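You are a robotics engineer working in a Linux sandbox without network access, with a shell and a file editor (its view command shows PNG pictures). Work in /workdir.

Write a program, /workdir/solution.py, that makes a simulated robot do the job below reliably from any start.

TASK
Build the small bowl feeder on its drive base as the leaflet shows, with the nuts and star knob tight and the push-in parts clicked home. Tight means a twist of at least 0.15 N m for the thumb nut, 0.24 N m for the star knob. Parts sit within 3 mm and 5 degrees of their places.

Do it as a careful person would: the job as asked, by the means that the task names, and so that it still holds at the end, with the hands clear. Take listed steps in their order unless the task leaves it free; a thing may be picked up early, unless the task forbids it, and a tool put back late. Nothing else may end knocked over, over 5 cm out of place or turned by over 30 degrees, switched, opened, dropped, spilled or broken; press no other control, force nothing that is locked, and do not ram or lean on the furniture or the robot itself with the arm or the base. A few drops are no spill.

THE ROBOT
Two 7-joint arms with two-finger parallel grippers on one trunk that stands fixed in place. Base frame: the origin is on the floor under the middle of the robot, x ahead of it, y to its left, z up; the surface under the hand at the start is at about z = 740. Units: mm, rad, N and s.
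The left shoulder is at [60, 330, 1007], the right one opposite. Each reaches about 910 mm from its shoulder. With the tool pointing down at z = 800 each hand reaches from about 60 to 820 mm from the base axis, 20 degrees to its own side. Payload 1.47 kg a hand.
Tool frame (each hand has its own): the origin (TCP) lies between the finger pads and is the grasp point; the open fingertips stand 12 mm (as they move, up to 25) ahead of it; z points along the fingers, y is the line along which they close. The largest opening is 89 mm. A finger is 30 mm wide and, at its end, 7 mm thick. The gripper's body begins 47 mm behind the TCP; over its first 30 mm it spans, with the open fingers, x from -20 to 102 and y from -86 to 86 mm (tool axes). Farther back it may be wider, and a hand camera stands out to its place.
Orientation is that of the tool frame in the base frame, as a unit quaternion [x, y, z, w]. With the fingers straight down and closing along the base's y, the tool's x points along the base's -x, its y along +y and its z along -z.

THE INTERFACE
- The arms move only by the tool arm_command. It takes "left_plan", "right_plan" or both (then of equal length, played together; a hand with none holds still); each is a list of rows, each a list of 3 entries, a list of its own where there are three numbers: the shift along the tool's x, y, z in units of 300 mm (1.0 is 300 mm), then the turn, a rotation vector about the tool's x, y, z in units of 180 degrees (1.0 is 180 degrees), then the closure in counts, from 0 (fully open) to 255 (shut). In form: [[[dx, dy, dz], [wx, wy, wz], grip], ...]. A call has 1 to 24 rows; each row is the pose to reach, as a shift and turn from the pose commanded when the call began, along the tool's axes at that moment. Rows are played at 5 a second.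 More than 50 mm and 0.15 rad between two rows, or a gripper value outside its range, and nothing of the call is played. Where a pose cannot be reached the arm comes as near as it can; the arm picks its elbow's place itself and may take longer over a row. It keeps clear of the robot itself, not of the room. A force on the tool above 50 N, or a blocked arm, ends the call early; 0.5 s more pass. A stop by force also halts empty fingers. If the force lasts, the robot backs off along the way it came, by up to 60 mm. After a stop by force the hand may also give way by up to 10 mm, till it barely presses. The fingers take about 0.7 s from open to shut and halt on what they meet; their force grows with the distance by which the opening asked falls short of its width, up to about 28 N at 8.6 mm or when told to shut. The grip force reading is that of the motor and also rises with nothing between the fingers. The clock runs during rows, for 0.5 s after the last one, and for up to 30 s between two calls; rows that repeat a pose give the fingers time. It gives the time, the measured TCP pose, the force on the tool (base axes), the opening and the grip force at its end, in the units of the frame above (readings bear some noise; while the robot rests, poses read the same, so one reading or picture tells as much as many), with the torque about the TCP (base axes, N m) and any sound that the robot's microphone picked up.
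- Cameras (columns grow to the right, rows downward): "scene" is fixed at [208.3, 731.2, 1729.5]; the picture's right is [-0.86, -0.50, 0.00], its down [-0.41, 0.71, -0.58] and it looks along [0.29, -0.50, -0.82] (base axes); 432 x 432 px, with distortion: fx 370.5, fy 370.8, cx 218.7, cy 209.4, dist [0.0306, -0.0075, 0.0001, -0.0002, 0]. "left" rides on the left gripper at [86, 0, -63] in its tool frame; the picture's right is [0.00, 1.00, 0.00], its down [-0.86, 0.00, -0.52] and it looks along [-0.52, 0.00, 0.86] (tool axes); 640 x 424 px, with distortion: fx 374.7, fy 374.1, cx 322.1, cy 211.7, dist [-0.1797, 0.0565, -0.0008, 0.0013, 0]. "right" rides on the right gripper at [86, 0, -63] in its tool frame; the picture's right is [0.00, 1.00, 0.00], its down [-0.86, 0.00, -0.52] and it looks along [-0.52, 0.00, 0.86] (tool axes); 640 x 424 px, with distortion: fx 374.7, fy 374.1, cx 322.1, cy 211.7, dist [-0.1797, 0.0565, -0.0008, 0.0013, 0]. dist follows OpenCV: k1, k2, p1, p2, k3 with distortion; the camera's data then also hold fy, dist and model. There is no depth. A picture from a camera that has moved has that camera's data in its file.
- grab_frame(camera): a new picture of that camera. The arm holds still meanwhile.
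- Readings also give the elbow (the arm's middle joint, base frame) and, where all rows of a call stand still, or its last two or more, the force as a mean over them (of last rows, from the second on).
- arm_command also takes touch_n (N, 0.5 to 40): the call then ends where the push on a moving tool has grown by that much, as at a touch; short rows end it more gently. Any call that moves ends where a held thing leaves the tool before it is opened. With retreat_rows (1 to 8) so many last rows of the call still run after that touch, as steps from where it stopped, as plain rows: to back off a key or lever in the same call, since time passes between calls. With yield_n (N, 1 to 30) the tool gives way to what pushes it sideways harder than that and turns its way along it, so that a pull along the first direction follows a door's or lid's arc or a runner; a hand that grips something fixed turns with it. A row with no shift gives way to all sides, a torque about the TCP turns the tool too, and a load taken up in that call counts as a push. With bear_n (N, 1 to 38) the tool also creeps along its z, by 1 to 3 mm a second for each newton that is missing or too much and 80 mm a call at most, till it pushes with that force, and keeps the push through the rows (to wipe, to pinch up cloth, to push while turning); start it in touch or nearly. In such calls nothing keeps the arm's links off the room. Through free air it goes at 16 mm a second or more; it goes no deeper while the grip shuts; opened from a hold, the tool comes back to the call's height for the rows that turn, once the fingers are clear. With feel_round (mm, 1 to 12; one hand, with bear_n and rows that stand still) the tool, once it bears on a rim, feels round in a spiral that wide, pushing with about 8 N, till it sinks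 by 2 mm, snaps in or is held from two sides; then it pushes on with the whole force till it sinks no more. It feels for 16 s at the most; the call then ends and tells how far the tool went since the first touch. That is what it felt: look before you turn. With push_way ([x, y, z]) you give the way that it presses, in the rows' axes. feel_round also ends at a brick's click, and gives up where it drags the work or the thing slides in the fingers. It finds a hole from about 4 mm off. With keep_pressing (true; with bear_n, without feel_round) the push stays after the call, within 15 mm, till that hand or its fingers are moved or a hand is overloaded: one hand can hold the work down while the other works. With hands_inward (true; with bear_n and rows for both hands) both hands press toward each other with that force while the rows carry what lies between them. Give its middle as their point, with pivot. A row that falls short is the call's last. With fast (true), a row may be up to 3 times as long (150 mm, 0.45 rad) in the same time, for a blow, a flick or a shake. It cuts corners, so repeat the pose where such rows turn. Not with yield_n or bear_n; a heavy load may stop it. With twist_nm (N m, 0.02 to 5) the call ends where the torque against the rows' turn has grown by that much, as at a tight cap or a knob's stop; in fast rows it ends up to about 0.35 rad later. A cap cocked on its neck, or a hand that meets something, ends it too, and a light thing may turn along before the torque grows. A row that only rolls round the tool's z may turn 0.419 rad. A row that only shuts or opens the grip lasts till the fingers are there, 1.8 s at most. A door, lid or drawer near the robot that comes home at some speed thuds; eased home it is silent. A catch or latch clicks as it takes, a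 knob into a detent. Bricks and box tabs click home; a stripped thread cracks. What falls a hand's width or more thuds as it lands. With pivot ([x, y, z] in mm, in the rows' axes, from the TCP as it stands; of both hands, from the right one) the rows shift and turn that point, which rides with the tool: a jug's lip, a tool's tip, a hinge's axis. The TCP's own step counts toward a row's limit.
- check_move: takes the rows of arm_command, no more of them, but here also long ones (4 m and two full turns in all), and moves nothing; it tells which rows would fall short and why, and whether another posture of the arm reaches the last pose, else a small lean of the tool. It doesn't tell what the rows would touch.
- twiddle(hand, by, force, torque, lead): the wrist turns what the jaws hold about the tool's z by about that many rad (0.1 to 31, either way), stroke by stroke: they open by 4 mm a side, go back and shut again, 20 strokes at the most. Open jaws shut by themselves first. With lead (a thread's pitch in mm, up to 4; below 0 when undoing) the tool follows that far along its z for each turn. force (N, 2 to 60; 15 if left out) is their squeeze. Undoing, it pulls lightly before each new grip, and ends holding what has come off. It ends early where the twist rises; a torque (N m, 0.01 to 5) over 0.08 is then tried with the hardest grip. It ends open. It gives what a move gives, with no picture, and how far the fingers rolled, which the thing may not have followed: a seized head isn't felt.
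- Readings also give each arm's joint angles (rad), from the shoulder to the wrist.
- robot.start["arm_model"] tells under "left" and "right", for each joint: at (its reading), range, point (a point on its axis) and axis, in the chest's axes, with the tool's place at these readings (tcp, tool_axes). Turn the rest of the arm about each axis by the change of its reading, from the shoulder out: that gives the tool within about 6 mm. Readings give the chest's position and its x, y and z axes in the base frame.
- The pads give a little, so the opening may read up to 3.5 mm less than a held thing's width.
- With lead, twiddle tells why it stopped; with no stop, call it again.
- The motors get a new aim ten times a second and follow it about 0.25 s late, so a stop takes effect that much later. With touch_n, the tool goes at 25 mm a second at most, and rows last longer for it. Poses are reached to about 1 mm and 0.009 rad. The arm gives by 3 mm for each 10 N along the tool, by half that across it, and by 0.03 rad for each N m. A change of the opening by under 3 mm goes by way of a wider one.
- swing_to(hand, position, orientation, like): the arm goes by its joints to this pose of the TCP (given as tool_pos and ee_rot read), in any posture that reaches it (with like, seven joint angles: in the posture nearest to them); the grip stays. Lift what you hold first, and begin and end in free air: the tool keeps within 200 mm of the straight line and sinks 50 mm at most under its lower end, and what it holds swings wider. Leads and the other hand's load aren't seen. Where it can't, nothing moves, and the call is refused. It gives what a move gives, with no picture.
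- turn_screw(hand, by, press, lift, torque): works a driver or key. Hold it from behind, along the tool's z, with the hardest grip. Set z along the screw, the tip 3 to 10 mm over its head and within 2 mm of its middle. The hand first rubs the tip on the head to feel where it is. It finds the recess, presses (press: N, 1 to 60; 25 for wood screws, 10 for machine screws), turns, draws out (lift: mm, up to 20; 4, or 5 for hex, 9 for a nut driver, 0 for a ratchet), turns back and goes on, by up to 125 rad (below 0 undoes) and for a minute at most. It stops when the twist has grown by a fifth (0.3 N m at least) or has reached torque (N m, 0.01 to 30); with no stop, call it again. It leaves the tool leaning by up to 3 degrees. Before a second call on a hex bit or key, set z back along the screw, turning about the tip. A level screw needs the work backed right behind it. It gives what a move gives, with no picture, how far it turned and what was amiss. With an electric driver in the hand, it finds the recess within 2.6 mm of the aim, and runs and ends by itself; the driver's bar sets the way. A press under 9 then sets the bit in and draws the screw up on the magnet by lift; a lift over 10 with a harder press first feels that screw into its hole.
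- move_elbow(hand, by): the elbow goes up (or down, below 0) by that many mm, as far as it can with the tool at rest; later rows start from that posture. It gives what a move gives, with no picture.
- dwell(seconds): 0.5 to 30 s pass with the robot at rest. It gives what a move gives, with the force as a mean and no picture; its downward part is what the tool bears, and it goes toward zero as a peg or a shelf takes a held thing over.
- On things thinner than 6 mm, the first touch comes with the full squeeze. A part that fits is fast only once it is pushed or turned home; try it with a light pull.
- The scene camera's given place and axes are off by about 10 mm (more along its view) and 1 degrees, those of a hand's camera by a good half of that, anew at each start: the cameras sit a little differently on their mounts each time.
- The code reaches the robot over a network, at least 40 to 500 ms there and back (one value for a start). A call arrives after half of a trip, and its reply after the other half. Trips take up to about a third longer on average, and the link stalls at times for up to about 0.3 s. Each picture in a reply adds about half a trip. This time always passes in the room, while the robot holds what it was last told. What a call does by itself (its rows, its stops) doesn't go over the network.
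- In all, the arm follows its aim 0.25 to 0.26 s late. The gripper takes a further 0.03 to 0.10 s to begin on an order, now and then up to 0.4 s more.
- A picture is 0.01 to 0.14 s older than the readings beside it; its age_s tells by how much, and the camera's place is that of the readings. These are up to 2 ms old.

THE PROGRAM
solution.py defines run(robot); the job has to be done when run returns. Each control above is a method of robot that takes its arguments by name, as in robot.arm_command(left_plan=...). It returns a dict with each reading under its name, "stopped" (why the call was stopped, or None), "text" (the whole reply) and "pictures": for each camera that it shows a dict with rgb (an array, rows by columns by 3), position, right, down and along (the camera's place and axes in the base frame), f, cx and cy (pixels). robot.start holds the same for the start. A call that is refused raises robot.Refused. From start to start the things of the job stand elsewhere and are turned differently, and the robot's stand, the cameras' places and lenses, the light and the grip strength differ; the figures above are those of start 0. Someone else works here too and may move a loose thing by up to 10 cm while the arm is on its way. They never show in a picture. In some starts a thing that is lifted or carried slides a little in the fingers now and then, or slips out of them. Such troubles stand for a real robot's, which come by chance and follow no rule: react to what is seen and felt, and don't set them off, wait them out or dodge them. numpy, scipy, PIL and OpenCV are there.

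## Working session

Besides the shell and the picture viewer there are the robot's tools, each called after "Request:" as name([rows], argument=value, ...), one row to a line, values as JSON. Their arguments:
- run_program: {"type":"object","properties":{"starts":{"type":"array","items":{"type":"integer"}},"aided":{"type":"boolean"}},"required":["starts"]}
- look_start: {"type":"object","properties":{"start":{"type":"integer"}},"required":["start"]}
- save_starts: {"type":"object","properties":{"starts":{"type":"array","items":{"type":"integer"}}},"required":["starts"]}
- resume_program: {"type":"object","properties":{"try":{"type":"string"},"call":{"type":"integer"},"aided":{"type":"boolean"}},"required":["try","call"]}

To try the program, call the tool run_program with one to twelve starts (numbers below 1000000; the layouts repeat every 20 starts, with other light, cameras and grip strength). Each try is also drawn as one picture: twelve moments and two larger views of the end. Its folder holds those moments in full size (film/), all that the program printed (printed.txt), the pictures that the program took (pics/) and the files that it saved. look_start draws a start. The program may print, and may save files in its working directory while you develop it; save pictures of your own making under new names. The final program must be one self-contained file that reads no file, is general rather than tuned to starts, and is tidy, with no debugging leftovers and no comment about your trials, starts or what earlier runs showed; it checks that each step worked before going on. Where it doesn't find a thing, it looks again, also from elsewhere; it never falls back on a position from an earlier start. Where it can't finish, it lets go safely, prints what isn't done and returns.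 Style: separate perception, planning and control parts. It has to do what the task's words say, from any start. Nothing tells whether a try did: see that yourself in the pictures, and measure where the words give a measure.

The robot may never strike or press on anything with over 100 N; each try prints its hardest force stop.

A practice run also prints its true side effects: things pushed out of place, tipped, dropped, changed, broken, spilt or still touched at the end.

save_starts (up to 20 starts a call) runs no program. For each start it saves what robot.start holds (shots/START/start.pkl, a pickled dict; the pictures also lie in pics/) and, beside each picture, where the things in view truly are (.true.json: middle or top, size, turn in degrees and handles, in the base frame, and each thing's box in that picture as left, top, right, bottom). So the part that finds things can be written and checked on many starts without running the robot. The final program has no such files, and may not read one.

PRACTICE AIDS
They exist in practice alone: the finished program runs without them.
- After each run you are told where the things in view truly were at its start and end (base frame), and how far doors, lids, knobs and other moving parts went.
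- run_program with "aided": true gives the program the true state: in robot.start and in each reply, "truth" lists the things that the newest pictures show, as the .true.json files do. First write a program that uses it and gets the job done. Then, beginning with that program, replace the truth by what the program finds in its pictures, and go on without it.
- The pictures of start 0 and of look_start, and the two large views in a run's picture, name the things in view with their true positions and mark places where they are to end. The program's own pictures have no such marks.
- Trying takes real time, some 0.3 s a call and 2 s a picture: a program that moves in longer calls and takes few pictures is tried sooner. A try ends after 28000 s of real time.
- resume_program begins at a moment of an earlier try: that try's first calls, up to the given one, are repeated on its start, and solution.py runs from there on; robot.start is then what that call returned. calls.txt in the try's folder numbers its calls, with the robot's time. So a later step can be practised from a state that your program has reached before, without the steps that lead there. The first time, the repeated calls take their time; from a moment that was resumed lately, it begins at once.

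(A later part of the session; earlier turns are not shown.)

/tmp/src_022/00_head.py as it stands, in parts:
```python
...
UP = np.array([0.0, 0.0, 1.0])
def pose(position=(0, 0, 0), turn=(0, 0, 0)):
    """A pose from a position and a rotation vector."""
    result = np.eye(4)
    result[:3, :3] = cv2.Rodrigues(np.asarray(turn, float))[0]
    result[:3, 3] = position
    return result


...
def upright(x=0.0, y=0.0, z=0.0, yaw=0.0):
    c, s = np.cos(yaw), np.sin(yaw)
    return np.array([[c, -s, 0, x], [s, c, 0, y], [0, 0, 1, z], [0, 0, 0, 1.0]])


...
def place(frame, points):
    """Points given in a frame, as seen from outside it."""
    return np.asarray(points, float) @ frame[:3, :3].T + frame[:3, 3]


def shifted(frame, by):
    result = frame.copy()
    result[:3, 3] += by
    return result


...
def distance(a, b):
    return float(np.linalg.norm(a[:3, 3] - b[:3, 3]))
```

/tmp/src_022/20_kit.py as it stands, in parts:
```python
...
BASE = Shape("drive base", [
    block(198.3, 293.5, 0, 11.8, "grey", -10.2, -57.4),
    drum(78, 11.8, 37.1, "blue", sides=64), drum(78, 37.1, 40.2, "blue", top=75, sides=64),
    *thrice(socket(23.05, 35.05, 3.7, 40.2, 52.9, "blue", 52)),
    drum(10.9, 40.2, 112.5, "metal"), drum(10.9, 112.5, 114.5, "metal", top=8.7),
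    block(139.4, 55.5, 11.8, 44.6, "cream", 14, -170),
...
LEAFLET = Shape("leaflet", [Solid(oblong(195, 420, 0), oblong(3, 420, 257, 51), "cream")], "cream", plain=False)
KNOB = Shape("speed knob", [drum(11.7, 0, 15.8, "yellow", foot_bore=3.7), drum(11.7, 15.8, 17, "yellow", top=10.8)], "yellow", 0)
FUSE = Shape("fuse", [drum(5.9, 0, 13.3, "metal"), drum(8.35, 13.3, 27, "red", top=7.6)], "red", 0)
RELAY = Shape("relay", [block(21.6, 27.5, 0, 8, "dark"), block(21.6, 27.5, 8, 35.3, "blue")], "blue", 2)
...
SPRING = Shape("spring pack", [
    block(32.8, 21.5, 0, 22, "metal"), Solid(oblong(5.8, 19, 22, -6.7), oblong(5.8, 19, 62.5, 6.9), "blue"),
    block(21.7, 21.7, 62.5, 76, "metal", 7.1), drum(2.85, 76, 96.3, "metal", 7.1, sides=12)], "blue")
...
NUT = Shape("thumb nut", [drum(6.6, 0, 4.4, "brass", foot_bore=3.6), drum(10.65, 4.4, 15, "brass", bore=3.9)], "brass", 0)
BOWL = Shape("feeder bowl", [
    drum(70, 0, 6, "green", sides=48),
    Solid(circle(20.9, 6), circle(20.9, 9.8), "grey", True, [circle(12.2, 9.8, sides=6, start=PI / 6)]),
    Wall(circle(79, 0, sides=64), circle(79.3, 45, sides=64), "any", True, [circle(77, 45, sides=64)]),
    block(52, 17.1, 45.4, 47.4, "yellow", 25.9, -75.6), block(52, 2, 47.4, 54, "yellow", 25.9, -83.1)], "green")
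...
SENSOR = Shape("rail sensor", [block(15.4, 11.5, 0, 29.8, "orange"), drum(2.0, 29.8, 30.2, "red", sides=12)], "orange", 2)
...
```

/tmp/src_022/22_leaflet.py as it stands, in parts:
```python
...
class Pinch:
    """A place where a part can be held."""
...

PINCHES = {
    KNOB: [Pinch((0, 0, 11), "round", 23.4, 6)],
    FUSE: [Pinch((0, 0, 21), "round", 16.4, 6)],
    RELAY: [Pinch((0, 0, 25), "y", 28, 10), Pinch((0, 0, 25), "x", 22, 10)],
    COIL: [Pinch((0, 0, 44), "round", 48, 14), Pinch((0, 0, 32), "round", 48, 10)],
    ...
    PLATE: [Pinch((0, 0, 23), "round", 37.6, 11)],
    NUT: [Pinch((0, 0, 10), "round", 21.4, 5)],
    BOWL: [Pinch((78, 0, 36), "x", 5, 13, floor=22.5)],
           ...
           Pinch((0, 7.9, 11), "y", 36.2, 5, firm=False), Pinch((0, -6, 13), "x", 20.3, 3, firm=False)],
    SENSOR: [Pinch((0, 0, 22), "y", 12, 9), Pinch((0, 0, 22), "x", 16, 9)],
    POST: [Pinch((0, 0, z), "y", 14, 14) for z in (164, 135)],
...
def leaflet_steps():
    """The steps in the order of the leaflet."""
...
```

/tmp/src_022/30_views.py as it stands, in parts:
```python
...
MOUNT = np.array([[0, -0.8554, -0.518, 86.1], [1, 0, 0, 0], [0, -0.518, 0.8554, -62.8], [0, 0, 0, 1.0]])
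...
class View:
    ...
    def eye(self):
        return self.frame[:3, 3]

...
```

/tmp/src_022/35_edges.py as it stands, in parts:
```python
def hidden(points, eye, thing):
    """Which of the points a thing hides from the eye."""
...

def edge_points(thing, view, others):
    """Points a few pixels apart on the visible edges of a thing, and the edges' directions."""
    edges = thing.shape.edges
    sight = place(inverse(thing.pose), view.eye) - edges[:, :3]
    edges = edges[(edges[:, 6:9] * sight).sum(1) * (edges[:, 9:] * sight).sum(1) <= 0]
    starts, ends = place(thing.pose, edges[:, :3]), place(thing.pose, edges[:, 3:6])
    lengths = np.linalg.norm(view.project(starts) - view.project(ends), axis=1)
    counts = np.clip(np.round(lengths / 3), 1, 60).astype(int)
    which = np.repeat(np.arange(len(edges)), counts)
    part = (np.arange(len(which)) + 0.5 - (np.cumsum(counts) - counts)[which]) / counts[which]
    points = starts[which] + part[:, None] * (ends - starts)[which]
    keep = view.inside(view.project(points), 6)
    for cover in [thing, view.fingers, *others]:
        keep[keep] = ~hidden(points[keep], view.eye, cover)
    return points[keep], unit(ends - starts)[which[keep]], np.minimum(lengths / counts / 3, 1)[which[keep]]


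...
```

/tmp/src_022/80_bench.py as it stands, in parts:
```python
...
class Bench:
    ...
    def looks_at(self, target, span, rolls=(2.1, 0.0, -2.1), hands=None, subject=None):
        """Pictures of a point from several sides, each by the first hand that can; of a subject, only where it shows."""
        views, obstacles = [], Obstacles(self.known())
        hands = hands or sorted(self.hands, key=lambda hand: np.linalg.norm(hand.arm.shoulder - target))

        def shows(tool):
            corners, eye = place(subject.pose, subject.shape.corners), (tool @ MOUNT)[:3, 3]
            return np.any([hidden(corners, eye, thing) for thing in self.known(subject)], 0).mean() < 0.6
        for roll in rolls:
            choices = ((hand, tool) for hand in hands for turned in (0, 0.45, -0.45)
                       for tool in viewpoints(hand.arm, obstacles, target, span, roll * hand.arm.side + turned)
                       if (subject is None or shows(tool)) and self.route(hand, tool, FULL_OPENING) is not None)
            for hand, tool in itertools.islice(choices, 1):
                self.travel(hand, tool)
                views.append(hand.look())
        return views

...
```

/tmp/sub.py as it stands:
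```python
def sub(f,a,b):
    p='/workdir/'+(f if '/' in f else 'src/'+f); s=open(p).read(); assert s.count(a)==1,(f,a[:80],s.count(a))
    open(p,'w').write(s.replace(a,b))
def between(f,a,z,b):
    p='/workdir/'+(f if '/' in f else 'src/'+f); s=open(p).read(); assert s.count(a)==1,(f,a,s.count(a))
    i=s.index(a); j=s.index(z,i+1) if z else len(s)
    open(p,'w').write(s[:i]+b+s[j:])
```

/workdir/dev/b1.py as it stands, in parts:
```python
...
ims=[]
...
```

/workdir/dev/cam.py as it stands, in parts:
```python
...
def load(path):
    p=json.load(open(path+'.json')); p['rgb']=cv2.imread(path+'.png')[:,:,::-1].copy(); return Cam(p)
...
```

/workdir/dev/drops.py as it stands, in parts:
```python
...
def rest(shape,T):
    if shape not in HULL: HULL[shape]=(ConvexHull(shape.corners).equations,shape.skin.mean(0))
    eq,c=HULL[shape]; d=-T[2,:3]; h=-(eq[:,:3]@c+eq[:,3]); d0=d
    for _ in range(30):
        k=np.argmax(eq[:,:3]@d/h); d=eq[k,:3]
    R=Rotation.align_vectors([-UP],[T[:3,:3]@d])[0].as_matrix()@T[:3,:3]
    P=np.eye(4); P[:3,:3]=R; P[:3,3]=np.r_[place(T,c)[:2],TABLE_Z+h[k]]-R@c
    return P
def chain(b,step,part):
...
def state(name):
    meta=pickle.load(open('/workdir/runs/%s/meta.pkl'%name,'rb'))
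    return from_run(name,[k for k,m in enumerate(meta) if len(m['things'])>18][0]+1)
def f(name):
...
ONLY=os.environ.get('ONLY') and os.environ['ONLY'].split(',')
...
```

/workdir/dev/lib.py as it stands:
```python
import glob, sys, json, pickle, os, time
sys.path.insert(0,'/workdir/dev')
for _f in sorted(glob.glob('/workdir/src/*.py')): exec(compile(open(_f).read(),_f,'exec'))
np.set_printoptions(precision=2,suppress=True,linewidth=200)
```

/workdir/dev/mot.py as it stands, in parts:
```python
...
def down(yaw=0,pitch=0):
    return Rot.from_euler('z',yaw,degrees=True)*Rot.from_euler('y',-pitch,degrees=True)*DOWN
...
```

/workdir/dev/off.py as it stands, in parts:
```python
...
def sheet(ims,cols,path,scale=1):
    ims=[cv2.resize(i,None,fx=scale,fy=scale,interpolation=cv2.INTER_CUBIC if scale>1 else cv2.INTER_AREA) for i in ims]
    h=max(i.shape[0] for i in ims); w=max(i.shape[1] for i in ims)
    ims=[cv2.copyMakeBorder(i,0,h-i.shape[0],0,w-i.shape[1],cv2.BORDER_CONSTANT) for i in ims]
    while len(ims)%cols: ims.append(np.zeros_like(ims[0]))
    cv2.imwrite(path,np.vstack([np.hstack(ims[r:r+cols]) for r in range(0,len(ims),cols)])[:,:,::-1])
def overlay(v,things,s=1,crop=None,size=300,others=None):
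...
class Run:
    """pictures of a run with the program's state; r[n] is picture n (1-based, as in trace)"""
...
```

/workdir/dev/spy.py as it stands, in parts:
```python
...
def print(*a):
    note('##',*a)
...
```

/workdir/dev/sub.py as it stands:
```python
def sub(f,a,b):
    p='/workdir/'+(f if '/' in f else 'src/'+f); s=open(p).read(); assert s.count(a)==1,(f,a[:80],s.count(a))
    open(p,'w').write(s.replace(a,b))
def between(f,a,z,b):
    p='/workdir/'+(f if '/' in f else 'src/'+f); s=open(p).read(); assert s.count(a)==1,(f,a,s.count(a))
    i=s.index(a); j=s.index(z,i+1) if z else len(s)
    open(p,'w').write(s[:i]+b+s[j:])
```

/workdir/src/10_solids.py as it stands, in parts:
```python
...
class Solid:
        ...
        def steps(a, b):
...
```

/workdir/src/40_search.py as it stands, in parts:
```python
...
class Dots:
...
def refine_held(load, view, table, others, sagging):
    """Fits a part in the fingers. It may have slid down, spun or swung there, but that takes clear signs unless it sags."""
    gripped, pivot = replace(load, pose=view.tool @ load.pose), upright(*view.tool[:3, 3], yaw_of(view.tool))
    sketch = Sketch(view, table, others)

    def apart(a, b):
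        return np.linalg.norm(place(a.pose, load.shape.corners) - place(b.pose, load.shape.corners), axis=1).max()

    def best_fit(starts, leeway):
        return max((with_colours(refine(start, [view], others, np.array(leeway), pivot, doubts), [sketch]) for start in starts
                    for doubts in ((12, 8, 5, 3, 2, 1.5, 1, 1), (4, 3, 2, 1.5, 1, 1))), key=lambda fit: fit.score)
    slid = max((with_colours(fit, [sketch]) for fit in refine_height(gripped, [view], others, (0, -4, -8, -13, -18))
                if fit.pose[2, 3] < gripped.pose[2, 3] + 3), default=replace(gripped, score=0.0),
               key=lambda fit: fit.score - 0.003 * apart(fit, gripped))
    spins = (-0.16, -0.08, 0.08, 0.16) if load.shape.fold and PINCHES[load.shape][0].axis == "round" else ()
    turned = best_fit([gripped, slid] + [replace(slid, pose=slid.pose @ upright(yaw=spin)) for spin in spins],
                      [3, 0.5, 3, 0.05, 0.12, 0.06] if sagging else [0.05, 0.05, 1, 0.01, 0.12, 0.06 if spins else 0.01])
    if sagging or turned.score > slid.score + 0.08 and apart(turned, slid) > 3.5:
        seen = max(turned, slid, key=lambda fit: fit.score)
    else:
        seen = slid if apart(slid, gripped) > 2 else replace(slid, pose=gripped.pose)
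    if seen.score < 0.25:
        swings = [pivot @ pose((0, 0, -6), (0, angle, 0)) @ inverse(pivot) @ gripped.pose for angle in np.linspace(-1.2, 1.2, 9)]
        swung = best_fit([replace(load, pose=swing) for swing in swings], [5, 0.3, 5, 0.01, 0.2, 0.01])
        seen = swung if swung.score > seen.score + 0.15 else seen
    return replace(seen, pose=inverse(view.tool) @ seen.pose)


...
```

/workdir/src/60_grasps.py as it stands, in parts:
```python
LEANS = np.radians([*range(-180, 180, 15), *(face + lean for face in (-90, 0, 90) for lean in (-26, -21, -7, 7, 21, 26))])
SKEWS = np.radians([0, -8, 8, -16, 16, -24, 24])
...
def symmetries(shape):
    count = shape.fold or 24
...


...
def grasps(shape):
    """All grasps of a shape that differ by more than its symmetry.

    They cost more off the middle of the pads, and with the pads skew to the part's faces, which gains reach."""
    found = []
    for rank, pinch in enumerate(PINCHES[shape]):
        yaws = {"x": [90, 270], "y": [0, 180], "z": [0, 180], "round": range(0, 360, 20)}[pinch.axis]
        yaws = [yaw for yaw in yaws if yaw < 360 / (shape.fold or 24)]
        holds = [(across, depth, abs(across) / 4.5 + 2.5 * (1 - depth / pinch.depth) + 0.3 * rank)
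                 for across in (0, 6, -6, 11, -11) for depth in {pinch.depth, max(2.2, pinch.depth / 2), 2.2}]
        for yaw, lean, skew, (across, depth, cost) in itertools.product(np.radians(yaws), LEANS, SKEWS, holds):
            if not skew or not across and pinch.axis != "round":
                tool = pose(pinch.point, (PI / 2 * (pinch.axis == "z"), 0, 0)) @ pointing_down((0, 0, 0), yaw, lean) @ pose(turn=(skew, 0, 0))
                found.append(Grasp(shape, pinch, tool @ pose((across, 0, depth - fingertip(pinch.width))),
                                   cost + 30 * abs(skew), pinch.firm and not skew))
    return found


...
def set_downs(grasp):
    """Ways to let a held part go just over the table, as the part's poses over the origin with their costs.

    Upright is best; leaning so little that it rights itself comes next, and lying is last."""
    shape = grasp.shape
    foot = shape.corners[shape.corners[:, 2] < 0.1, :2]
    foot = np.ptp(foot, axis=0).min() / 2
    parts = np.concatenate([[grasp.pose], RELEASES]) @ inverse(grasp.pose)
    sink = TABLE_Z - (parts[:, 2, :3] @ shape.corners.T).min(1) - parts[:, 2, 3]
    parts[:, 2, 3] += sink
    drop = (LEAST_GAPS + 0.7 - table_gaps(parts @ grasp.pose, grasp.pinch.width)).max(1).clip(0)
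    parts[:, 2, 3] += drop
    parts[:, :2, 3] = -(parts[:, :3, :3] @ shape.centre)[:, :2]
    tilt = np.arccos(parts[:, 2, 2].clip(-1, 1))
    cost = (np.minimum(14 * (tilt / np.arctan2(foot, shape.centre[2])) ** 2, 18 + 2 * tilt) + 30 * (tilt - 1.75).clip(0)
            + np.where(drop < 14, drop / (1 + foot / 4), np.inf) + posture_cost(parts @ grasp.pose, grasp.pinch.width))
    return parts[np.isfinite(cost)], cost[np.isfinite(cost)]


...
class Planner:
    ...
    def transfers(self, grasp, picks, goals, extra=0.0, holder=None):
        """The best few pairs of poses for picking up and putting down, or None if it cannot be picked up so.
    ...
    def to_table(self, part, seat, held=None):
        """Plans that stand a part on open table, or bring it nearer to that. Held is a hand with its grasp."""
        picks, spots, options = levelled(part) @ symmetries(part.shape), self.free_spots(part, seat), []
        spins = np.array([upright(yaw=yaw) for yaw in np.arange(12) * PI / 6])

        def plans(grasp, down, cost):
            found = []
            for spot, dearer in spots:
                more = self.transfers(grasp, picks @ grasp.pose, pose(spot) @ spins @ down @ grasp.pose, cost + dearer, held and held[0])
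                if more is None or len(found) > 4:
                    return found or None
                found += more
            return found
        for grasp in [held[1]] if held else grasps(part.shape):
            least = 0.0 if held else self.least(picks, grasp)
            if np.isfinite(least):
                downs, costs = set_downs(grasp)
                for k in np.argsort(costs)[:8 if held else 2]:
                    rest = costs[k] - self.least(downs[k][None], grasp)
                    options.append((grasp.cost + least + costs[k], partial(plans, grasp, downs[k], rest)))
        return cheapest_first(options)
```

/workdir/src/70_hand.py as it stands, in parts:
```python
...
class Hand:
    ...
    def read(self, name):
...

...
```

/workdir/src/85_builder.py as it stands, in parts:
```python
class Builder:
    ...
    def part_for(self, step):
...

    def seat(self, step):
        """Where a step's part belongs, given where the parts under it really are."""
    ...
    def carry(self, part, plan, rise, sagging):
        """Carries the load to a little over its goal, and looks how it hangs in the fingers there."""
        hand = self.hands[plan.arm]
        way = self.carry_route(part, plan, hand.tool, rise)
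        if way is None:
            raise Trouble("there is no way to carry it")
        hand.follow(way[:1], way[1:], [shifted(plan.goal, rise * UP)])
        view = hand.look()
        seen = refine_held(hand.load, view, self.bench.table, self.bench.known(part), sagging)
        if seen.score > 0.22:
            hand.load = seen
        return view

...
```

```bash
cd /workdir; echo == 42; grep -n "did not find" -B75 -A14 runs/022_start42/trace.txt | cut -c1-150 | awk 'NR<=22 || NR>66'; grep -n "fingers met" -B6 -A10 runs/022_start42/trace.txt | cut -c1-150
```

```text
== 42
49- 144   312     feel 8 [-0.3  0.1  5. ] F [0.0, -1.0, -0.5] w 27.7 
50- 145   314     feel 12 [-0.3 -0.   3.9] F [0.4, 0.0, -1.0] w 27.7 
51- 146   316     feel 16 [-0.6 -0.   3.2] F [-0.1, -1.0, 0.1] w 27.7 
52- 147   319    call arm_command snap  
53- 147   319     feel 20 [-0.4  0.1 -0. ] F [-5.7, -1.8, 13.0] w 27.7 latched
54- 152   324     seated relay pic 30 [-0.5 -0.5 -0. ] 0.62 434
55- 152   324     placed pic 30 1 [-0.5 -0.5 -0. ] (-0.1) 0.62
56- 159   336     seated relay pic 32 [-0.4 -0.6 -0. ] 0.57 1208
57- 159   336     placed pic 32 3 [-0.4 -0.6 -0. ] (-0.1) 0.57
58- 159   336     askew [0.2 0.4 0.6] 1.3 deg 0.62
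59- 159   336   inspect [-0.4 -0.6 -0. ] angle 0.0  (np.True_, np.True_, np.True_) latched
60- 159   336 ## relay: fitted
61- 159   336 pick magnet coil [558.1 214.5   0. ] tilt 0 yaw 1 left cost 0.0 grip 0.0 lean 0 -> 0 to [479.8  55.2  40. ] tilt 0 yaw 165
62- 163   349   confirm magnet coil pic 33 [-0.1  0.1 -0. ] 0.49
63- 168   357   gripped 45.1
64- 171   362   held pic 34 [ 0.  -0.   4.7] [ 0. -0.  0.] 0.31 1431
65- 172   365     feel 3 [-0.9 -1.2 77.3] F [-0.3, -0.2, -3.1] w 45.1 
66- 177   376     feel 3 [ 0.1 -0.5  0.5] F [0.3, 0.3, -3.1] w 45.1 
67- 178   378     feel 8 [ 0.4 -0.5  0.5] F [-0.3, 0.7, -1.1] w 45.1 
68- 182   381     seated magnet coil pic 35 [ 0.3 -0.2 -0. ] 0.42 1060
69- 182   381     placed pic 35 1 [ 0.3 -0.2 -0. ] (0.5) 0.42
70- 182   381   inspect [ 0.3 -0.2 -0. ] angle 0.0  (np.True_, np.True_, np.True_) 
115- 299   547     feel 3 [ 1.2  1.7 33.5] F [-1.4, -1.8, 0.5] w 21.8 
116- 304   553     feel 3 [-2.6 -1.3 29.6] F [-1.1, -1.8, -0.8] w 21.8 
117- 309   558     feel 3 [ 2.7 -0.8 32.2] F [-1.1, -0.6, -2.0] w 21.8 
118- 314   563     feel 3 [-2.1  2.5 32.5] F [-1.4, -1.9, -1.0] w 21.8 
119- 319   569     feel 3 [-0.1 -3.9 28.9] F [0.6, -0.3, -1.3] w 21.8 
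120- 324   575     feel 3 [ 1.9  0.6 32.9] F [-1.2, -0.3, 0.0] w 21.8 
121- 329   580     feel 3 [-3.2 -0.1 30.2] F [-0.1, 0.4, -2.1] w 21.8 
122- 334   586     feel 3 [ 2.1 -2.9 30.5] F [-1.4, -1.2, -1.7] w 21.8 
123- 339   591     feel 3 [-0.5  3.3 33.8] F [-1.1, -1.3, -0.9] w 21.8 
124: 340   592 ## spring pack: the spring pack did not find its seat; setting it down
125- 343   599   held pic 44 [ 0. -0.  0.] [ 0.  0. -0.] -0.00 1189
126- 348   607   set down [308.3 226.    0. ] tilt 0 yaw -122 0.14 lost
127- 348   607   relocate spring pack pic 46 [308.3 226.    0. ] tilt 0 yaw -122
128- 357   627   check plate 0.57/2679 pack 0.45/760 pack 0.12/1428!
129- 357   627     identify spring pack [284.8 244.   10.9] tilt 90 yaw -128 0.57
130- 357   627     identify spring pack [450.5 -22.2  44. ] tilt 81 yaw -11 0.26
131- 357   627     identify spring pack [474.4  93.4  26.6] tilt 27 yaw 20 0.44
132- 357   627     identify spring pack [194.7 132.9 273.3] tilt 150 yaw 129 0.05
133- 357   627     identify spring pack [346.2 224.1 136.7] tilt 152 yaw -124 0.08
134- 369   669     identify spring pack [284.8 244.1  11.3] tilt 90 yaw -128 0.54
135- 369   669   relocated spring pack [284.8 244.1  11.3] tilt 90 yaw -128 pic 51 
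136- 369   669 pick spring pack [284.8 244.1  11.3] tilt 90 yaw -128 right cost 12.1 grip 2.3 lean -30 -> 60 to [307.2 232.    0. ] tilt 0 yaw -0
137- 373   693   confirm spring pack pic 52 [ 0.4 -0.  -0. ] 0.63
138- 378   701   gripped 22.0
258- 572  1484     seated spring pack pic 77 [ 0.2 -0.1 -0. ] 0.63 116
259- 572  1484     seated armature plate pic 77 [-0.3  0.2  0. ] 0.46 2288
260- 572  1484   inspect [-0.9 -0.1 -0. ] angle 0.0  (np.True_, np.True_, np.True_) 
261- 572  1484 ## thumb nut: fitted
262- 572  1484 pick feeder bowl [522.1 363.3   0. ] tilt 0 yaw 109 left cost 1.2 grip 0.0 lean 0 -> 0 to [480.   54.6 148. ] tilt 0 yaw -89
263- 578  1496   confirm feeder bowl pic 78 [-0.2  0.1  0. ] 0.48
264: 580  1502 ## feeder bowl: the fingers met something on their way in; trying again
265- 580  1502 pick feeder bowl [521.9 363.5   0. ] tilt 0 yaw 109 left cost 3.2 grip 0.0 lean 0 -> 0 to [480.   54.6 148. ] tilt 0 yaw -89
266- 583  1505   confirm feeder bowl pic 79 [-0.   0.1  0. ] 0.49
267- 587  1513   gripped 5.3
268- 588  1517    call arm_command None stopped in row 16 (left hand): the held thing left the tool; the commanded pose is now the 
269- 588  1517 ## feeder bowl: the feeder bowl slipped out of the fingers; trying again
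270- 588  1517   relocate feeder bowl pic 80 [474.  217.7 129.1] tilt 0 yaw 25
271- 598  1539   check plate 0.37/3551 bowl 0.09/8826! coil 0.39/1057 pack 0.29/632 pack 0.35/936 pack 0.44/448 nut 0.63/499 nut 0.57/418 nut 0.66/477
272- 598  1539     identify feeder bowl [509.6 240.4   0. ] tilt 0 yaw 23 0.57
273- 598  1539   relocated feeder bowl [509.6 240.4   0. ] tilt 0 yaw 23 pic 82 
274- 598  1539 pick feeder bowl [509.6 240.4   0. ] tilt 0 yaw 23 left cost 0.9 grip 0.0 lean 0 -> 0 to [480.   54.6 148. ] tilt 0 yaw -89
```

```bash
cd /workdir; sed -n 96,108p runs/022_start42/trace.txt | cut -c1-150; cd dev; cat > t20.py <<'E'
from off import *
r=Run('022_start42'); ims=[]
for n in (42,43,44):
    v=r[n]; ims.append(overlay(v,[v.held] if v.held else [t for t in v.things if t.shape is SPRING],s=.75,others=[]))
v=r[78]; ims.append(overlay(v,[t for t in v.things if t.shape is BOWL],s=.75,others=[]))
sheet(ims,2,'/workdir/v/a.png')
E
OMP_NUM_THREADS=1 python t20.py
```

```text
 228   456 ## spring pack: fitted
 228   456 pick spring pack [263.  256.9  -0. ] tilt 0 yaw -118 left cost 1.0 grip 0.3 lean 7 -> 7 to [453.8  10.2  40. ] tilt 0 yaw 150
 231   464   confirm spring pack pic 42 [ 0.1  0.3 -0. ] 0.61
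 237   473   gripped 22.2
 241   480   held pic 43 [-11.3   0.4  -0.4] [  0.2 -36.4   0.2] 0.19 670
 241   480     seated spring pack pic 43 [-0.6  0.1  0. ] 0.65 162
 241   480     seated spring pack pic 43 [-0.3 -0.5  0. ] 0.56 65
 242   486     feel 3 [ 1.8 -2.6 30.4] F [0.1, 0.2, -1.0] w 21.8 
 246   490     feel 3 [ 0.1 -1.3 30.6] F [-0.9, -1.2, -1.3] w 21.8 
 251   495     feel 3 [-0.6  0.2 31.6] F [0.1, 0.6, -1.9] w 21.8 
 256   501     feel 3 [ 0.4 -1.6 30.5] F [-1.0, -1.3, -1.5] w 21.8 
 260   505     feel 3 [ 0.3  1.  32.5] F [-1.9, -0.5, -1.8] w 21.8 
 265   511     feel 3 [-1.9 -0.4 30.9] F [-0.9, -0.4, -1.6] w 21.8 
```

View /workdir/v/a.png

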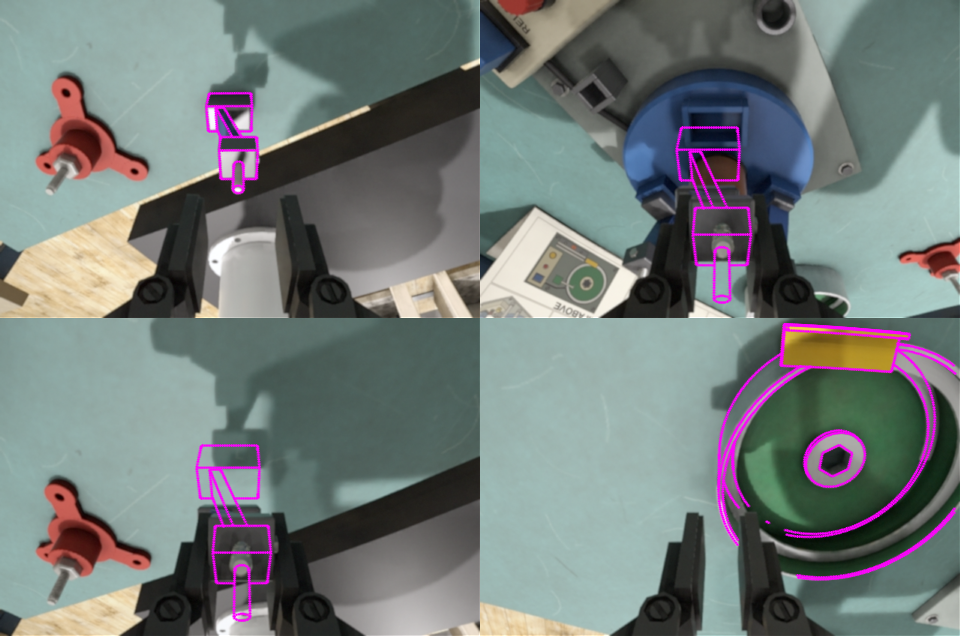

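```bash
cd /workdir; python - <<'E'
exec(open('/workdir/dev/sub.py').read())
sub('40_search.py','''    if sagging or turned.score > slid.score + 0.08 and apart(turned, slid) > 3.5:''','''    covered = share_hidden(gripped, view.eye, others) > 0.3
    if sagging or turned.score > slid.score + 0.08 and apart(turned, slid) > 3.5 and not covered:''')
sub('40_search.py','''        seen = swung if swung.score > seen.score + 0.15 else seen
''','''        seen = swung if swung.score > max(seen.score, 0) + 0.15 else seen if seen.score > 0.22 else replace(seen, pose=gripped.pose)
''')
sub('85_builder.py','''        seen = refine_held(hand.load, view, self.bench.table, self.bench.known(part), sagging)
        if seen.score > 0.22:
            hand.load = seen
''','''        hand.load = refine_held(hand.load, view, self.bench.table, self.bench.known(part), sagging)
''')
sub('35_edges.py','''def edge_points(''','''def share_hidden(thing, eye, others):
    """The share of a thing's corners that other things hide from the eye."""
    return np.any([hidden(place(thing.pose, thing.shape.corners), eye, other) for other in others], 0).mean()


def edge_points(''')
sub('80_bench.py','''            corners, eye = place(subject.pose, subject.shape.corners), (tool @ MOUNT)[:3, 3]
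            return np.any([hidden(corners, eye, thing) for thing in self.known(subject)], 0).mean() < 0.6
''','''            return subject is None or share_hidden(subject, (tool @ MOUNT)[:3, 3], self.known(subject)) < 0.6
''')
sub('80_bench.py','if (subject is None or shows(tool)) and self.route','if shows(tool) and self.route')
E
python dev/build.py dev/spy.py; cd dev; cat > t21.py <<'E'
from off import *
for name,ns in (('38',(105,)),('40',(91,)),('50',(125,102)),('42',(43,98)),('37',(37,42))):
    r=Run('022_start'+name)
    for n in ns:
        v=r[n]; h=v.held; m=v.m
        own=min([q for q in v.things if q.shape is h.shape and not q.fitted],key=lambda q:distance(q.pose,h.pose))
        known=[k for k in v.things if not k.lost and k is not own]
        s=refine_held(v.load,v,m['table'],known,h.shape is BOWL)
        print(name,n,h.shape.name,(s.middle-v.load.middle).round(1),'%.2f'%s.score,flush=True)
E
OMP_NUM_THREADS=1 timeout 550 python t21.py; cat drops0.txt
```

```text
2245 lines
38 105 square post [-0.  0.  0.] 0.47
40 91 square post [0. 0. 0.] 0.42
50 125 square post [-0. -0.  0.] 0.44
50 102 rail pillar [-14.    2.2  14.9] 0.31
42 43 spring pack [-11.4   0.4  -0.4] 0.19
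42 98 rail pillar [-0. -0.  0.] 0.24
37 37 relay [-0.  -0.  13.1] 0.27
37 42 relay [-21.7  -0.3  -1.7] 0.34
022_start37 relay          [ 876. -365.] tilt 90 d 811 gap 123: ['NONE'] 2s
022_start37 level switch   [ 626. -264.] tilt 1 d 550 gap 15: ['tab 2/0.0 l-1 ->t1', 'tab 1/0.0 l-1 ->t1', 'tab 1/0.0 l-1 ->t1', 'tab 1/0.0 l-1 ->t1', 'tab 1/0.0 l-1 ->t1'] 37s
```

```bash
sleep 570; cat /workdir/dev/drops0.txt
```

```text
022_start37 relay          [ 876. -365.] tilt 90 d 811 gap 123: ['NONE'] 2s
022_start37 level switch   [ 626. -264.] tilt 1 d 550 gap 15: ['tab 2/0.0 l-1 ->t1', 'tab 1/0.0 l-1 ->t1', 'tab 1/0.0 l-1 ->t1', 'tab 1/0.0 l-1 ->t1', 'tab 1/0.0 l-1 ->t1'] 37s
020_start16 level switch   [ 387. -316.] tilt 90 d 328 gap 106: ['tab 12/1.6 l21 ->t1', 'tab 1/0.0 l-1 ->t1', 'tab 1/0.0 l-1 ->t1', 'tab 1/0.0 l-1 ->t1', 'tab 1/0.0 l-1 ->t1'] 55s
020_start19 level switch   [303.  29.] tilt 1 d 408 gap 103: ['tab 2/0.0 l1 ->t1', 'tab 1/0.0 l1 ->t1', 'tab 1/0.0 l1 ->t1', 'tab 1/0.0 l1 ->t1', 'tab 1/0.0 l1 ->t1'] 24s
022_start40 speed knob     [582. -96.] tilt 90 d 568 gap 3: ['NONE'] 15s
022_start38 rail sensor    [ 709. -346.] tilt 90 d 658 gap 19: ['NONE'] 53s
022_start38 level switch   [796. -86.] tilt 175 d 755 gap 40: ['tab 31/0.3 l-64 ->t90', 'tab 11/1.6 l21 ->t1', 'tab 1/0.0 l-1 ->t1', 'tab 1/0.0 l-1 ->t1', 'tab 1/0.0 l-1 ->t1'] 37s
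022_start40 thumb nut      [638. 131.] tilt 47 d 611 gap 10: ['NONE'] 25s
022_start40 level switch   [ 409. -393.] tilt 89 d 329 gap 196: ['tab 19/5.1 l9 ->t1', 'tab 1/0.0 l-1 ->t1', 'tab 1/0.0 l-1 ->t1', 'tab 1/0.0 l-1 ->t1', 'tab 1/0.0 l-1 ->t1'] 28s
020_start25 level switch   [ 345. -360.] tilt 90 d 276 gap 190: ['tab 11/1.2 l30 ->t1', 'tab 1/0.0 l-1 ->t1', 'tab 1/0.0 l-1 ->t1', 'tab 1/0.0 l-1 ->t1', 'tab 1/0.0 l-1 ->t1'] 36s
020_start31 fuse           [600. -74.] tilt 79 d 589 gap 17: ['tab 26/1.6 l15 ->t93', 'tab 23/0.0 l4 ->t93', 'tab 23/0.0 l4 ->t93', 'tab 23/0.0 l4 ->t93', 'tab 23/0.0 l4 ->t93'] 55s
020_start29 square post    [ 472. -406.] tilt 90 d 331 gap 28: ['tab 25/2.1 l0 ->t90', 'tab 24/2.1 l0 ->t90', 'tab 24/2.1 l0 ->t90', 'tab 24/2.1 l0 ->t90', 'tab 24/2.1 l0 ->t90'] 16s
```

```bash
sleep 575; cat /workdir/dev/drops0.txt | tail -n +3
```

```text
020_start16 level switch   [ 387. -316.] tilt 90 d 328 gap 106: ['tab 12/1.6 l21 ->t1', 'tab 1/0.0 l-1 ->t1', 'tab 1/0.0 l-1 ->t1', 'tab 1/0.0 l-1 ->t1', 'tab 1/0.0 l-1 ->t1'] 55s
020_start19 level switch   [303.  29.] tilt 1 d 408 gap 103: ['tab 2/0.0 l1 ->t1', 'tab 1/0.0 l1 ->t1', 'tab 1/0.0 l1 ->t1', 'tab 1/0.0 l1 ->t1', 'tab 1/0.0 l1 ->t1'] 24s
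022_start40 speed knob     [582. -96.] tilt 90 d 568 gap 3: ['NONE'] 15s
022_start38 rail sensor    [ 709. -346.] tilt 90 d 658 gap 19: ['NONE'] 53s
022_start38 level switch   [796. -86.] tilt 175 d 755 gap 40: ['tab 31/0.3 l-64 ->t90', 'tab 11/1.6 l21 ->t1', 'tab 1/0.0 l-1 ->t1', 'tab 1/0.0 l-1 ->t1', 'tab 1/0.0 l-1 ->t1'] 37s
022_start40 thumb nut      [638. 131.] tilt 47 d 611 gap 10: ['NONE'] 25s
022_start40 level switch   [ 409. -393.] tilt 89 d 329 gap 196: ['tab 19/5.1 l9 ->t1', 'tab 1/0.0 l-1 ->t1', 'tab 1/0.0 l-1 ->t1', 'tab 1/0.0 l-1 ->t1', 'tab 1/0.0 l-1 ->t1'] 28s
020_start25 level switch   [ 345. -360.] tilt 90 d 276 gap 190: ['tab 11/1.2 l30 ->t1', 'tab 1/0.0 l-1 ->t1', 'tab 1/0.0 l-1 ->t1', 'tab 1/0.0 l-1 ->t1', 'tab 1/0.0 l-1 ->t1'] 36s
020_start31 fuse           [600. -74.] tilt 79 d 589 gap 17: ['tab 26/1.6 l15 ->t93', 'tab 23/0.0 l4 ->t93', 'tab 23/0.0 l4 ->t93', 'tab 23/0.0 l4 ->t93', 'tab 23/0.0 l4 ->t93'] 55s
020_start29 square post    [ 472. -406.] tilt 90 d 331 gap 28: ['tab 25/2.1 l0 ->t90', 'tab 24/2.1 l0 ->t90', 'tab 24/2.1 l0 ->t90', 'tab 24/2.1 l0 ->t90', 'tab 24/2.1 l0 ->t90'] 16s
020_start29 level switch   [ 322. -388.] tilt 90 d 302 gap 112: ['tab 12/1.6 l21 ->t1', 'tab 1/0.0 l-1 ->t1', 'tab 1/0.0 l-1 ->t1', 'tab 1/0.0 l-1 ->t1', 'tab 1/0.0 l-1 ->t1'] 35s
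020_start32 fuse           [ 470. -472.] tilt 93 d 421 gap 4: ['NONE'] 4s
020_start31 level switch   [692.  41.] tilt 90 d 670 gap 18: ['tab 12/1.6 l21 ->t1', 'tab 1/0.0 l-1 ->t1', 'tab 1/0.0 l-1 ->t1', 'tab 1/0.0 l-1 ->t1', 'tab 1/0.0 l-1 ->t1'] 44s
020_start32 square post    [ 525. -543.] tilt 90 d 424 gap 34: ['tab 25/2.1 l0 ->t90', 'tab 24/2.1 l0 ->t90', 'tab 24/2.1 l0 ->t90', 'tab 24/2.1 l0 ->t90', 'tab 24/2.1 l0 ->t90'] 13s
020_start32 level switch   [ 684. -404.] tilt 90 d 623 gap 46: ['tab 12/0.3 l15 ->t1', 'tab 1/0.0 l-1 ->t1', 'tab 1/0.0 l-1 ->t1', 'tab 1/0.0 l-1 ->t1', 'tab 1/0.0 l-1 ->t1'] 31s
022_start53 level switch   [ 702. -214.] tilt 1 d 679 gap 4: ['tab 2/0.0 l1 ->t1', 'tab 1/0.0 l1 ->t1', 'tab 1/0.0 l1 ->t1', 'tab 1/0.0 l1 ->t1', 'tab 1/0.0 l1 ->t1'] 28s
020_start35 relay          [324. 233.] tilt 90 d 299 gap 11: ['NONE'] 10s
020_start34 centre cone    [ 421. -411.] tilt 180 d 369 gap 14: ['tab 33/2.4 l30 ->t180', 'tab 30/3.3 l-60 ->t180', 'tab 31/3.3 l-60 ->t180', 'tab 31/3.3 l-60 ->t180', 'tab 31/3.3 l-60 ->t180'] 27s
020_start34 level switch   [ 770. -521.] tilt 90 d 726 gap 93: ['tab 19/0.9 l-8 ->t1', 'tab 1/0.0 l-1 ->t1', 'tab 1/0.0 l-1 ->t1', 'tab 1/0.0 l-1 ->t1', 'tab 1/0.0 l-1 ->t1'] 29s
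020_start35 star knob      [ 342. -152.] tilt 180 d 333 gap 52: ['tab 34/3.0 l30 ->t180', 'tab 34/3.0 l30 ->t180', 'tab 34/3.0 l30 ->t180', 'tab 34/3.0 l30 ->t180', 'tab 34/3.0 l30 ->t180'] 24s
```

```bash
cd /workdir/dev; pkill -f drops.py; python - <<'E'
exec(open('/workdir/dev/sub.py').read())
sub('dev/drops.py','''    R=Rotation.align_vectors''','''    if d[2]<-0.99: d=-UP
    R=Rotation.align_vectors''')
sub('dev/drops.py','TABLE_Z+h[k]]-R@c','TABLE_Z+((shape.corners-c)@d).max()]-R@c')
E
cat > rests.py <<'E'
from drops import *
def rests(shape):
    rng=np.random.default_rng(0); out=[]
    for _ in range(300):
        T=np.eye(4); T[:3,:3]=Rotation.random(rng=rng).as_matrix(); P=rest(shape,T); up=P[2,:3]
        key=np.array([np.hypot(*up[:2]),0,up[2]]) if shape.fold==0 else up
        for o in out:
            if any(np.linalg.norm(S[:3,:3]@key-o[0])<0.25 for S in (symmetries(shape) if shape.fold else [np.eye(4)])): o[2]+=1; break
        else: out.append([key,P,1])
    return [o for o in out if o[2]>=8]
def g(a):
    ks,P,share,where,yaw=a
    b=state('022_start41'); step=b.steps[ks]
    for s in b.steps[:ks]:
        p=b.part_for(s); p.pose=b.seat(s); p.fitted=True
    part=b.part_for(step); b.bench.things=[t for t in b.bench.things if t.fitted or t is part or t.shape in (BASE,LEAFLET)]
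    P=upright(yaw=yaw)@P; part.pose=shifted(P,np.r_[where-place(P,part.shape.centre)[:2],0]); t0=time.time()
    ok,out=chain(b,step,part)
    print('OK  ' if ok else 'FAIL',part.shape.name,P[2,:3].round(1),'%d%%'%(share/3),where,'%.1f'%yaw,out,'%.0fs'%(time.time()-t0),flush=True)
if __name__=='__main__':
    cv2.setNumThreads(1); steps=leaflet_steps(); jobs=[]; seen=set()
    where=np.array(eval(sys.argv[1]),float)
    for ks,s in enumerate(steps):
        if s.shape in seen or ONLY and s.shape.name not in ONLY: continue
        seen.add(s.shape)
        for key,P,n in rests(s.shape):
            if key[2]<0.99: jobs+=[(ks,P,n,where,yaw) for yaw in eval(sys.argv[2])]
    with Pool(2) as p: p.map(g,jobs,1)
E
OMP_NUM_THREADS=1 timeout 575 python rests.py 500,-420 [0.3]
```

```text
OK   speed knob [ 0. -0. -1.] 31% [ 500. -420.] 0.3 ['tab 34/4.0 l-64 ->t90', 'tab 9/1.2 l30 ->t0', 'seat 0/0.0 l0'] 5s
OK   speed knob [ 0.1 -1.   0. ] 54% [ 500. -420.] 0.3 ['tab 13/1.2 l17 ->t0', 'seat 0/0.0 l0'] 6s
OK   fuse [ 0.8 -0.6  0.2] 87% [ 500. -420.] 0.3 ['tab 9/1.2 l20 ->t0', 'seat 0/0.0 l0'] 5s
OK   fuse [-0.  0. -1.] 8% [ 500. -420.] 0.3 ['tab 35/4.0 l-64 ->t93', 'tab 11/2.4 l-63 ->t0', 'seat 0/0.0 l0'] 4s
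OK   relay [-1. -0. -0.] 47% [ 500. -420.] 0.3 ['tab 11/2.0 l26 ->t0', 'seat 0/0.0 l0'] 4s
OK   relay [-0.  1.  0.] 31% [ 500. -420.] 0.3 ['tab 10/1.6 l30 ->t0', 'seat 0/0.0 l0'] 5s
OK   magnet coil [-1.  -0.1 -0. ] 75% [ 500. -420.] 0.3 ['tab 8/0.0 l-30 ->t0', 'seat 0/0.0 l0'] 6s
OK   relay [-0.  0. -1.] 11% [ 500. -420.] 0.3 ['tab 33/3.6 l-60 ->t90', 'tab 19/5.7 l11 ->t0', 'seat 0/0.0 l0'] 9s
OK   spring pack [-0. -1.  0.] 26% [ 500. -420.] 0.3 ['tab 11/2.3 l30 ->t0', 'seat 0/0.0 l0'] 8s
OK   magnet coil [-0. -0. -1.] 13% [ 500. -420.] 0.3 ['tab 30/0.3 l30 ->t90', 'tab 8/0.0 l-30 ->t0', 'seat 0/0.0 l0'] 13s
OK   spring pack [-1. -0.  0.] 18% [ 500. -420.] 0.3 ['tab 10/2.0 l-29 ->t0', 'seat 0/0.0 l0'] 4s
OK   spring pack [ 1.   0.  -0.2] 20% [ 500. -420.] 0.3 ['tab 12/2.0 l34 ->t0', 'seat 0/0.0 l0'] 5s
OK   spring pack [0. 1. 0.] 30% [ 500. -420.] 0.3 ['tab 10/2.3 l-30 ->t0', 'seat 0/0.0 l0'] 6s
OK   thumb nut [-0.7 -0.1  0.7] 18% [ 500. -420.] 0.3 ['tab 5/1.2 l33 ->t0', 'seat 0/0.0 l0'] 3s
OK   thumb nut [ 0. -0. -1.] 25% [ 500. -420.] 0.3 ['tab 39/3.8 l30 ->t90', 'tab 11/1.4 l30 ->t0', 'seat 0/0.0 l0'] 5s
OK   armature plate [ 0.9 -0.  -0.5] 66% [ 500. -420.] 0.3 ['tab 13/1.3 l38 ->t0', 'seat 0/0.0 l0'] 9s
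FAIL feeder bowl [ 0.  -0.1 -1. ] 33% [ 500. -420.] 0.3 ['NONE'] 2s
FAIL feeder bowl [-0.9  0.3  0. ] 8% [ 500. -420.] 0.3 ['NONE'] 1s
OK   thumb nut [0.8 0.6 0. ] 45% [ 500. -420.] 0.3 ['tab 11/1.4 l30 ->t0', 'seat 0/0.0 l0'] 4s
OK   feeder bowl [0.2 1.  0.1] 4% [ 500. -420.] 0.3 ['tab 11/3.7 l30 ->t0', 'seat 0/0.0 l0'] 4s
OK   feeder bowl [0.5 0.9 0. ] 6% [ 500. -420.] 0.3 ['tab 10/1.2 l-64 ->t0', 'seat 1/0.0 l0'] 4s
OK   centre cone [ 0. -0. -1.] 66% [ 500. -420.] 0.3 ['tab 27/3.3 l-64 ->t0', 'seat 0/0.0 l0'] 3s
OK   star knob [ 0.8 -0.5  0.4] 30% [ 500. -420.] 0.3 ['tab 10/4.2 l40 ->t0', 'seat 0/0.0 l0'] 4s
OK   star knob [-0.9 -0.5  0. ] 27% [ 500. -420.] 0.3 ['tab 18/5.9 l26 ->t0', 'seat 0/0.0 l0'] 3s
OK   rail pillar [ 0.8 -0.6 -0. ] 99% [ 500. -420.] 0.3 ['seat 11/2.1 l15'] 1s
OK   star knob [ 0. -0. -1.] 38% [ 500. -420.] 0.3 ['tab 34/3.7 l-60 ->t89', 'tab 18/5.9 l26 ->t0', 'seat 0/0.0 l0'] 6s
OK   feed rail [-0. -1. -0.] 13% [ 500. -420.] 0.3 ['tab 15/0.9 l-7 ->t0', 'seat 0/0.0 l0'] 6s
OK   feed rail [ 0. -0. -1.] 41% [ 500. -420.] 0.3 ['tab 30/1.3 l30 ->t0', 'seat 1/0.0 l0'] 7s
OK   feed rail [-0.   1.  -0.2] 13% [ 500. -420.] 0.3 ['tab 16/0.9 l13 ->t0', 'seat 0/0.0 l0'] 4s
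OK   rail sensor [-0. -1. -0.] 54% [ 500. -420.] 0.3 ['tab 15/4.6 l30 ->t0', 'seat 0/0.0 l0'] 3s
OK   rail sensor [-1. -0. -0.] 34% [ 500. -420.] 0.3 ['tab 12/3.2 l30 ->t0', 'seat 0/0.0 l0'] 3s
OK   square post [ 1. -0. -0.] 99% [ 500. -420.] 0.3 ['seat 11/3.4 l21'] 1s
OK   rail sensor [-0.  0. -1.] 6% [ 500. -420.] 0.3 ['tab 36/4.6 l-64 ->t90', 'tab 15/4.6 l30 ->t0', 'seat 0/0.0 l0'] 4s
OK   level switch [-0.1 -1.   0. ] 28% [ 500. -420.] 0.3 ['tab 17/5.7 l19 ->t0', 'seat 0/0.0 l0'] 8s
OK   level switch [-0.1  1.  -0. ] 29% [ 500. -420.] 0.3 ['tab 11/1.6 l21 ->t0', 'seat 0/0.0 l0'] 9s
OK   level switch [ 1. -0.  0.] 9% [ 500. -420.] 0.3 ['tab 10/1.2 l30 ->t0', 'seat 1/0.0 l0'] 5s
OK   level switch [-1.  0. -0.] 3% [ 500. -420.] 0.3 ['tab 8/0.0 l45 ->t0', 'seat 1/0.0 l0'] 9s
OK   level switch [-0.1  0.  -1. ] 19% [ 500. -420.] 0.3 ['tab 30/1.2 l25 ->t90', 'tab 7/0.0 l45 ->t0', 'seat 0/0.0 l0'] 14s
```

```bash
cd /workdir; python - <<'E'
exec(open('/workdir/dev/sub.py').read())
sub('60_grasps.py','30 * (tilt - 1.75).clip(0)','30 * (tilt - 1.45).clip(0)')
sub('60_grasps.py','''            found = []
            for spot, dearer in spots:
                more = self.transfers(grasp, picks @ grasp.pose, pose(spot) @ spins @ down @ grasp.pose, cost + dearer, held and held[0])''','''            found, downs = [], spins @ down
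            downs = downs[(downs[:, 0, 2] > -0.05) | (down[2, 2] > 0.7)]
            for spot, dearer in spots:
                more = self.transfers(grasp, picks @ grasp.pose, pose(spot) @ downs @ grasp.pose, cost + dearer, held and held[0])''')
sub('60_grasps.py','''        """Plans that stand a part on open table, or bring it nearer to that. Held is a hand with its grasp."""''','''        """Plans that stand a part on open table, or bring it nearer to that. Held is a hand with its grasp.

        A part that is left lying has its top away from the robot, which suits the wrist for standing it up."""''')
sub('60_grasps.py','''        for yaw, lean, skew, (across, depth, cost) in itertools.product(np.radians(yaws), LEANS, SKEWS, holds):''','''        leans = LEANS if shape.fold or pinch.axis != "z" else [0.0]
        for yaw, lean, skew, (across, depth, cost) in itertools.product(np.radians(yaws), leans, SKEWS, holds):''')
sub('22_leaflet.py','''    KNOB: [Pinch((0, 0, 11), "round", 23.4, 6)],
    FUSE: [Pinch((0, 0, 21), "round", 16.4, 6)],
    RELAY: [Pinch((0, 0, 25), "y", 28, 10), Pinch((0, 0, 25), "x", 22, 10)],''','''    KNOB: [Pinch((0, 0, 11), "round", 23.4, 6), end_to_end(KNOB)],
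    FUSE: [Pinch((0, 0, 21), "round", 16.4, 6), end_to_end(FUSE)],
    RELAY: [Pinch((0, 0, 25), "y", 28, 10), Pinch((0, 0, 25), "x", 22, 10), end_to_end(RELAY),
            Pinch((0, 0, 10), "y", 28, 4, firm=False), Pinch((0, 0, 10), "x", 22, 4, firm=False)],''')
sub('22_leaflet.py','''"round", 21.4, 5)],''','''"round", 21.4, 5), end_to_end(NUT)],''')
sub('22_leaflet.py','''Pinch((0, 0, 22), "x", 16, 9)],''','''Pinch((0, 0, 22), "x", 16, 9), end_to_end(SENSOR),
             Pinch((0, 0, 8), "y", 12, 4, firm=False), Pinch((0, 0, 8), "x", 16, 4, firm=False)],''')
sub('22_leaflet.py','''PINCHES = {''','''def end_to_end(shape):
    """A pinch for fetching a part that lies on its side."""
    return Pinch((0, 0, shape.height / 2), "z", shape.height, 4, firm=False)


PINCHES = {''')
E
python dev/build.py dev/spy.py; cd dev; cat > cases.py <<'E'
import drops
from drops import *
def h(a):
    drops.ONLY=[a[1]]; drops.TRIES=1; drops.SEED=0
    for r in drops.f(a[0]):
        if r[3]: print('ok',a,r[2][:2,3].round(),r[4],flush=True)
if __name__=='__main__':
    cv2.setNumThreads(1)
    with Pool(2) as p: p.map(h,[('022_start37','relay'),('022_start40','speed knob'),('022_start38','rail sensor'),('022_start40','thumb nut'),('020_start31','fuse'),('020_start29','square post'),('020_start32','fuse'),('020_start32','square post'),('020_start35','relay'),('020_start34','centre cone'),('020_start35','star knob')],1)
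E
OMP_NUM_THREADS=1 timeout 560 python cases.py;  OMP_NUM_THREADS=1 python why.py 022_start48 'rail sensor' | tail -1
```

```text
2256 lines
022_start37 relay          [ 876. -365.] tilt 90 d 811 gap 123: ['NONE'] 4s
ok ('022_start40', 'speed knob') [582. -96.] ['tab 22/0.3 l-15 ->t90', 'tab 11/1.2 l26 ->t0', 'seat 0/0.0 l0']
022_start40 thumb nut      [638. 131.] tilt 47 d 611 gap 10: ['NONE'] 26s
022_start38 rail sensor    [ 709. -346.] tilt 90 d 658 gap 19: ['NONE'] 55s
ok ('022_start40', 'thumb nut') [551. -69.] ['tab 24/3.7 l7 ->t0', 'seat 0/0.0 l0']
ok ('022_start40', 'thumb nut') [ 492. -402.] ['tab 8/2.4 l28 ->t0', 'seat 0/0.0 l0']
ok ('020_start29', 'square post') [ 472. -406.] ['tab 25/2.1 l0 ->t90', 'seat 11/3.4 l-21']
ok ('020_start32', 'fuse') [ 470. -472.] ['tab 28/0.3 l3 ->t93', 'tab 13/2.9 l29 ->t0', 'seat 0/0.0 l0']
ok ('020_start32', 'square post') [ 525. -543.] ['tab 25/2.1 l0 ->t90', 'seat 11/3.4 l-21']
ok ('020_start31', 'fuse') [600. -74.] ['tab 26/1.6 l15 ->t93', 'tab 24/0.0 l3 ->t79', 'tab 10/2.4 l-50 ->t0', 'seat 0/0.0 l0']
020_start34 centre cone    [ 421. -411.] tilt 180 d 369 gap 14: ['tab 33/3.3 l-60 ->t180', 'tab 31/3.3 l-60 ->t180', 'tab 31/3.3 l-60 ->t180', 'tab 31/3.3 l-60 ->t180', 'tab 31/3.3 l-60 ->t180'] 6s
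020_start35 relay          [324. 233.] tilt 90 d 299 gap 11: ['NONE'] 26s
ok ('020_start35', 'star knob') [ 342. -152.] ['tab 38/3.7 l-60 ->t89', 'tab 22/3.0 l-30 ->t0', 'seat 1/0.0 l-7']
table cost 34.3 grip 4.8 lean -21 skew 0 r 2.2s
```

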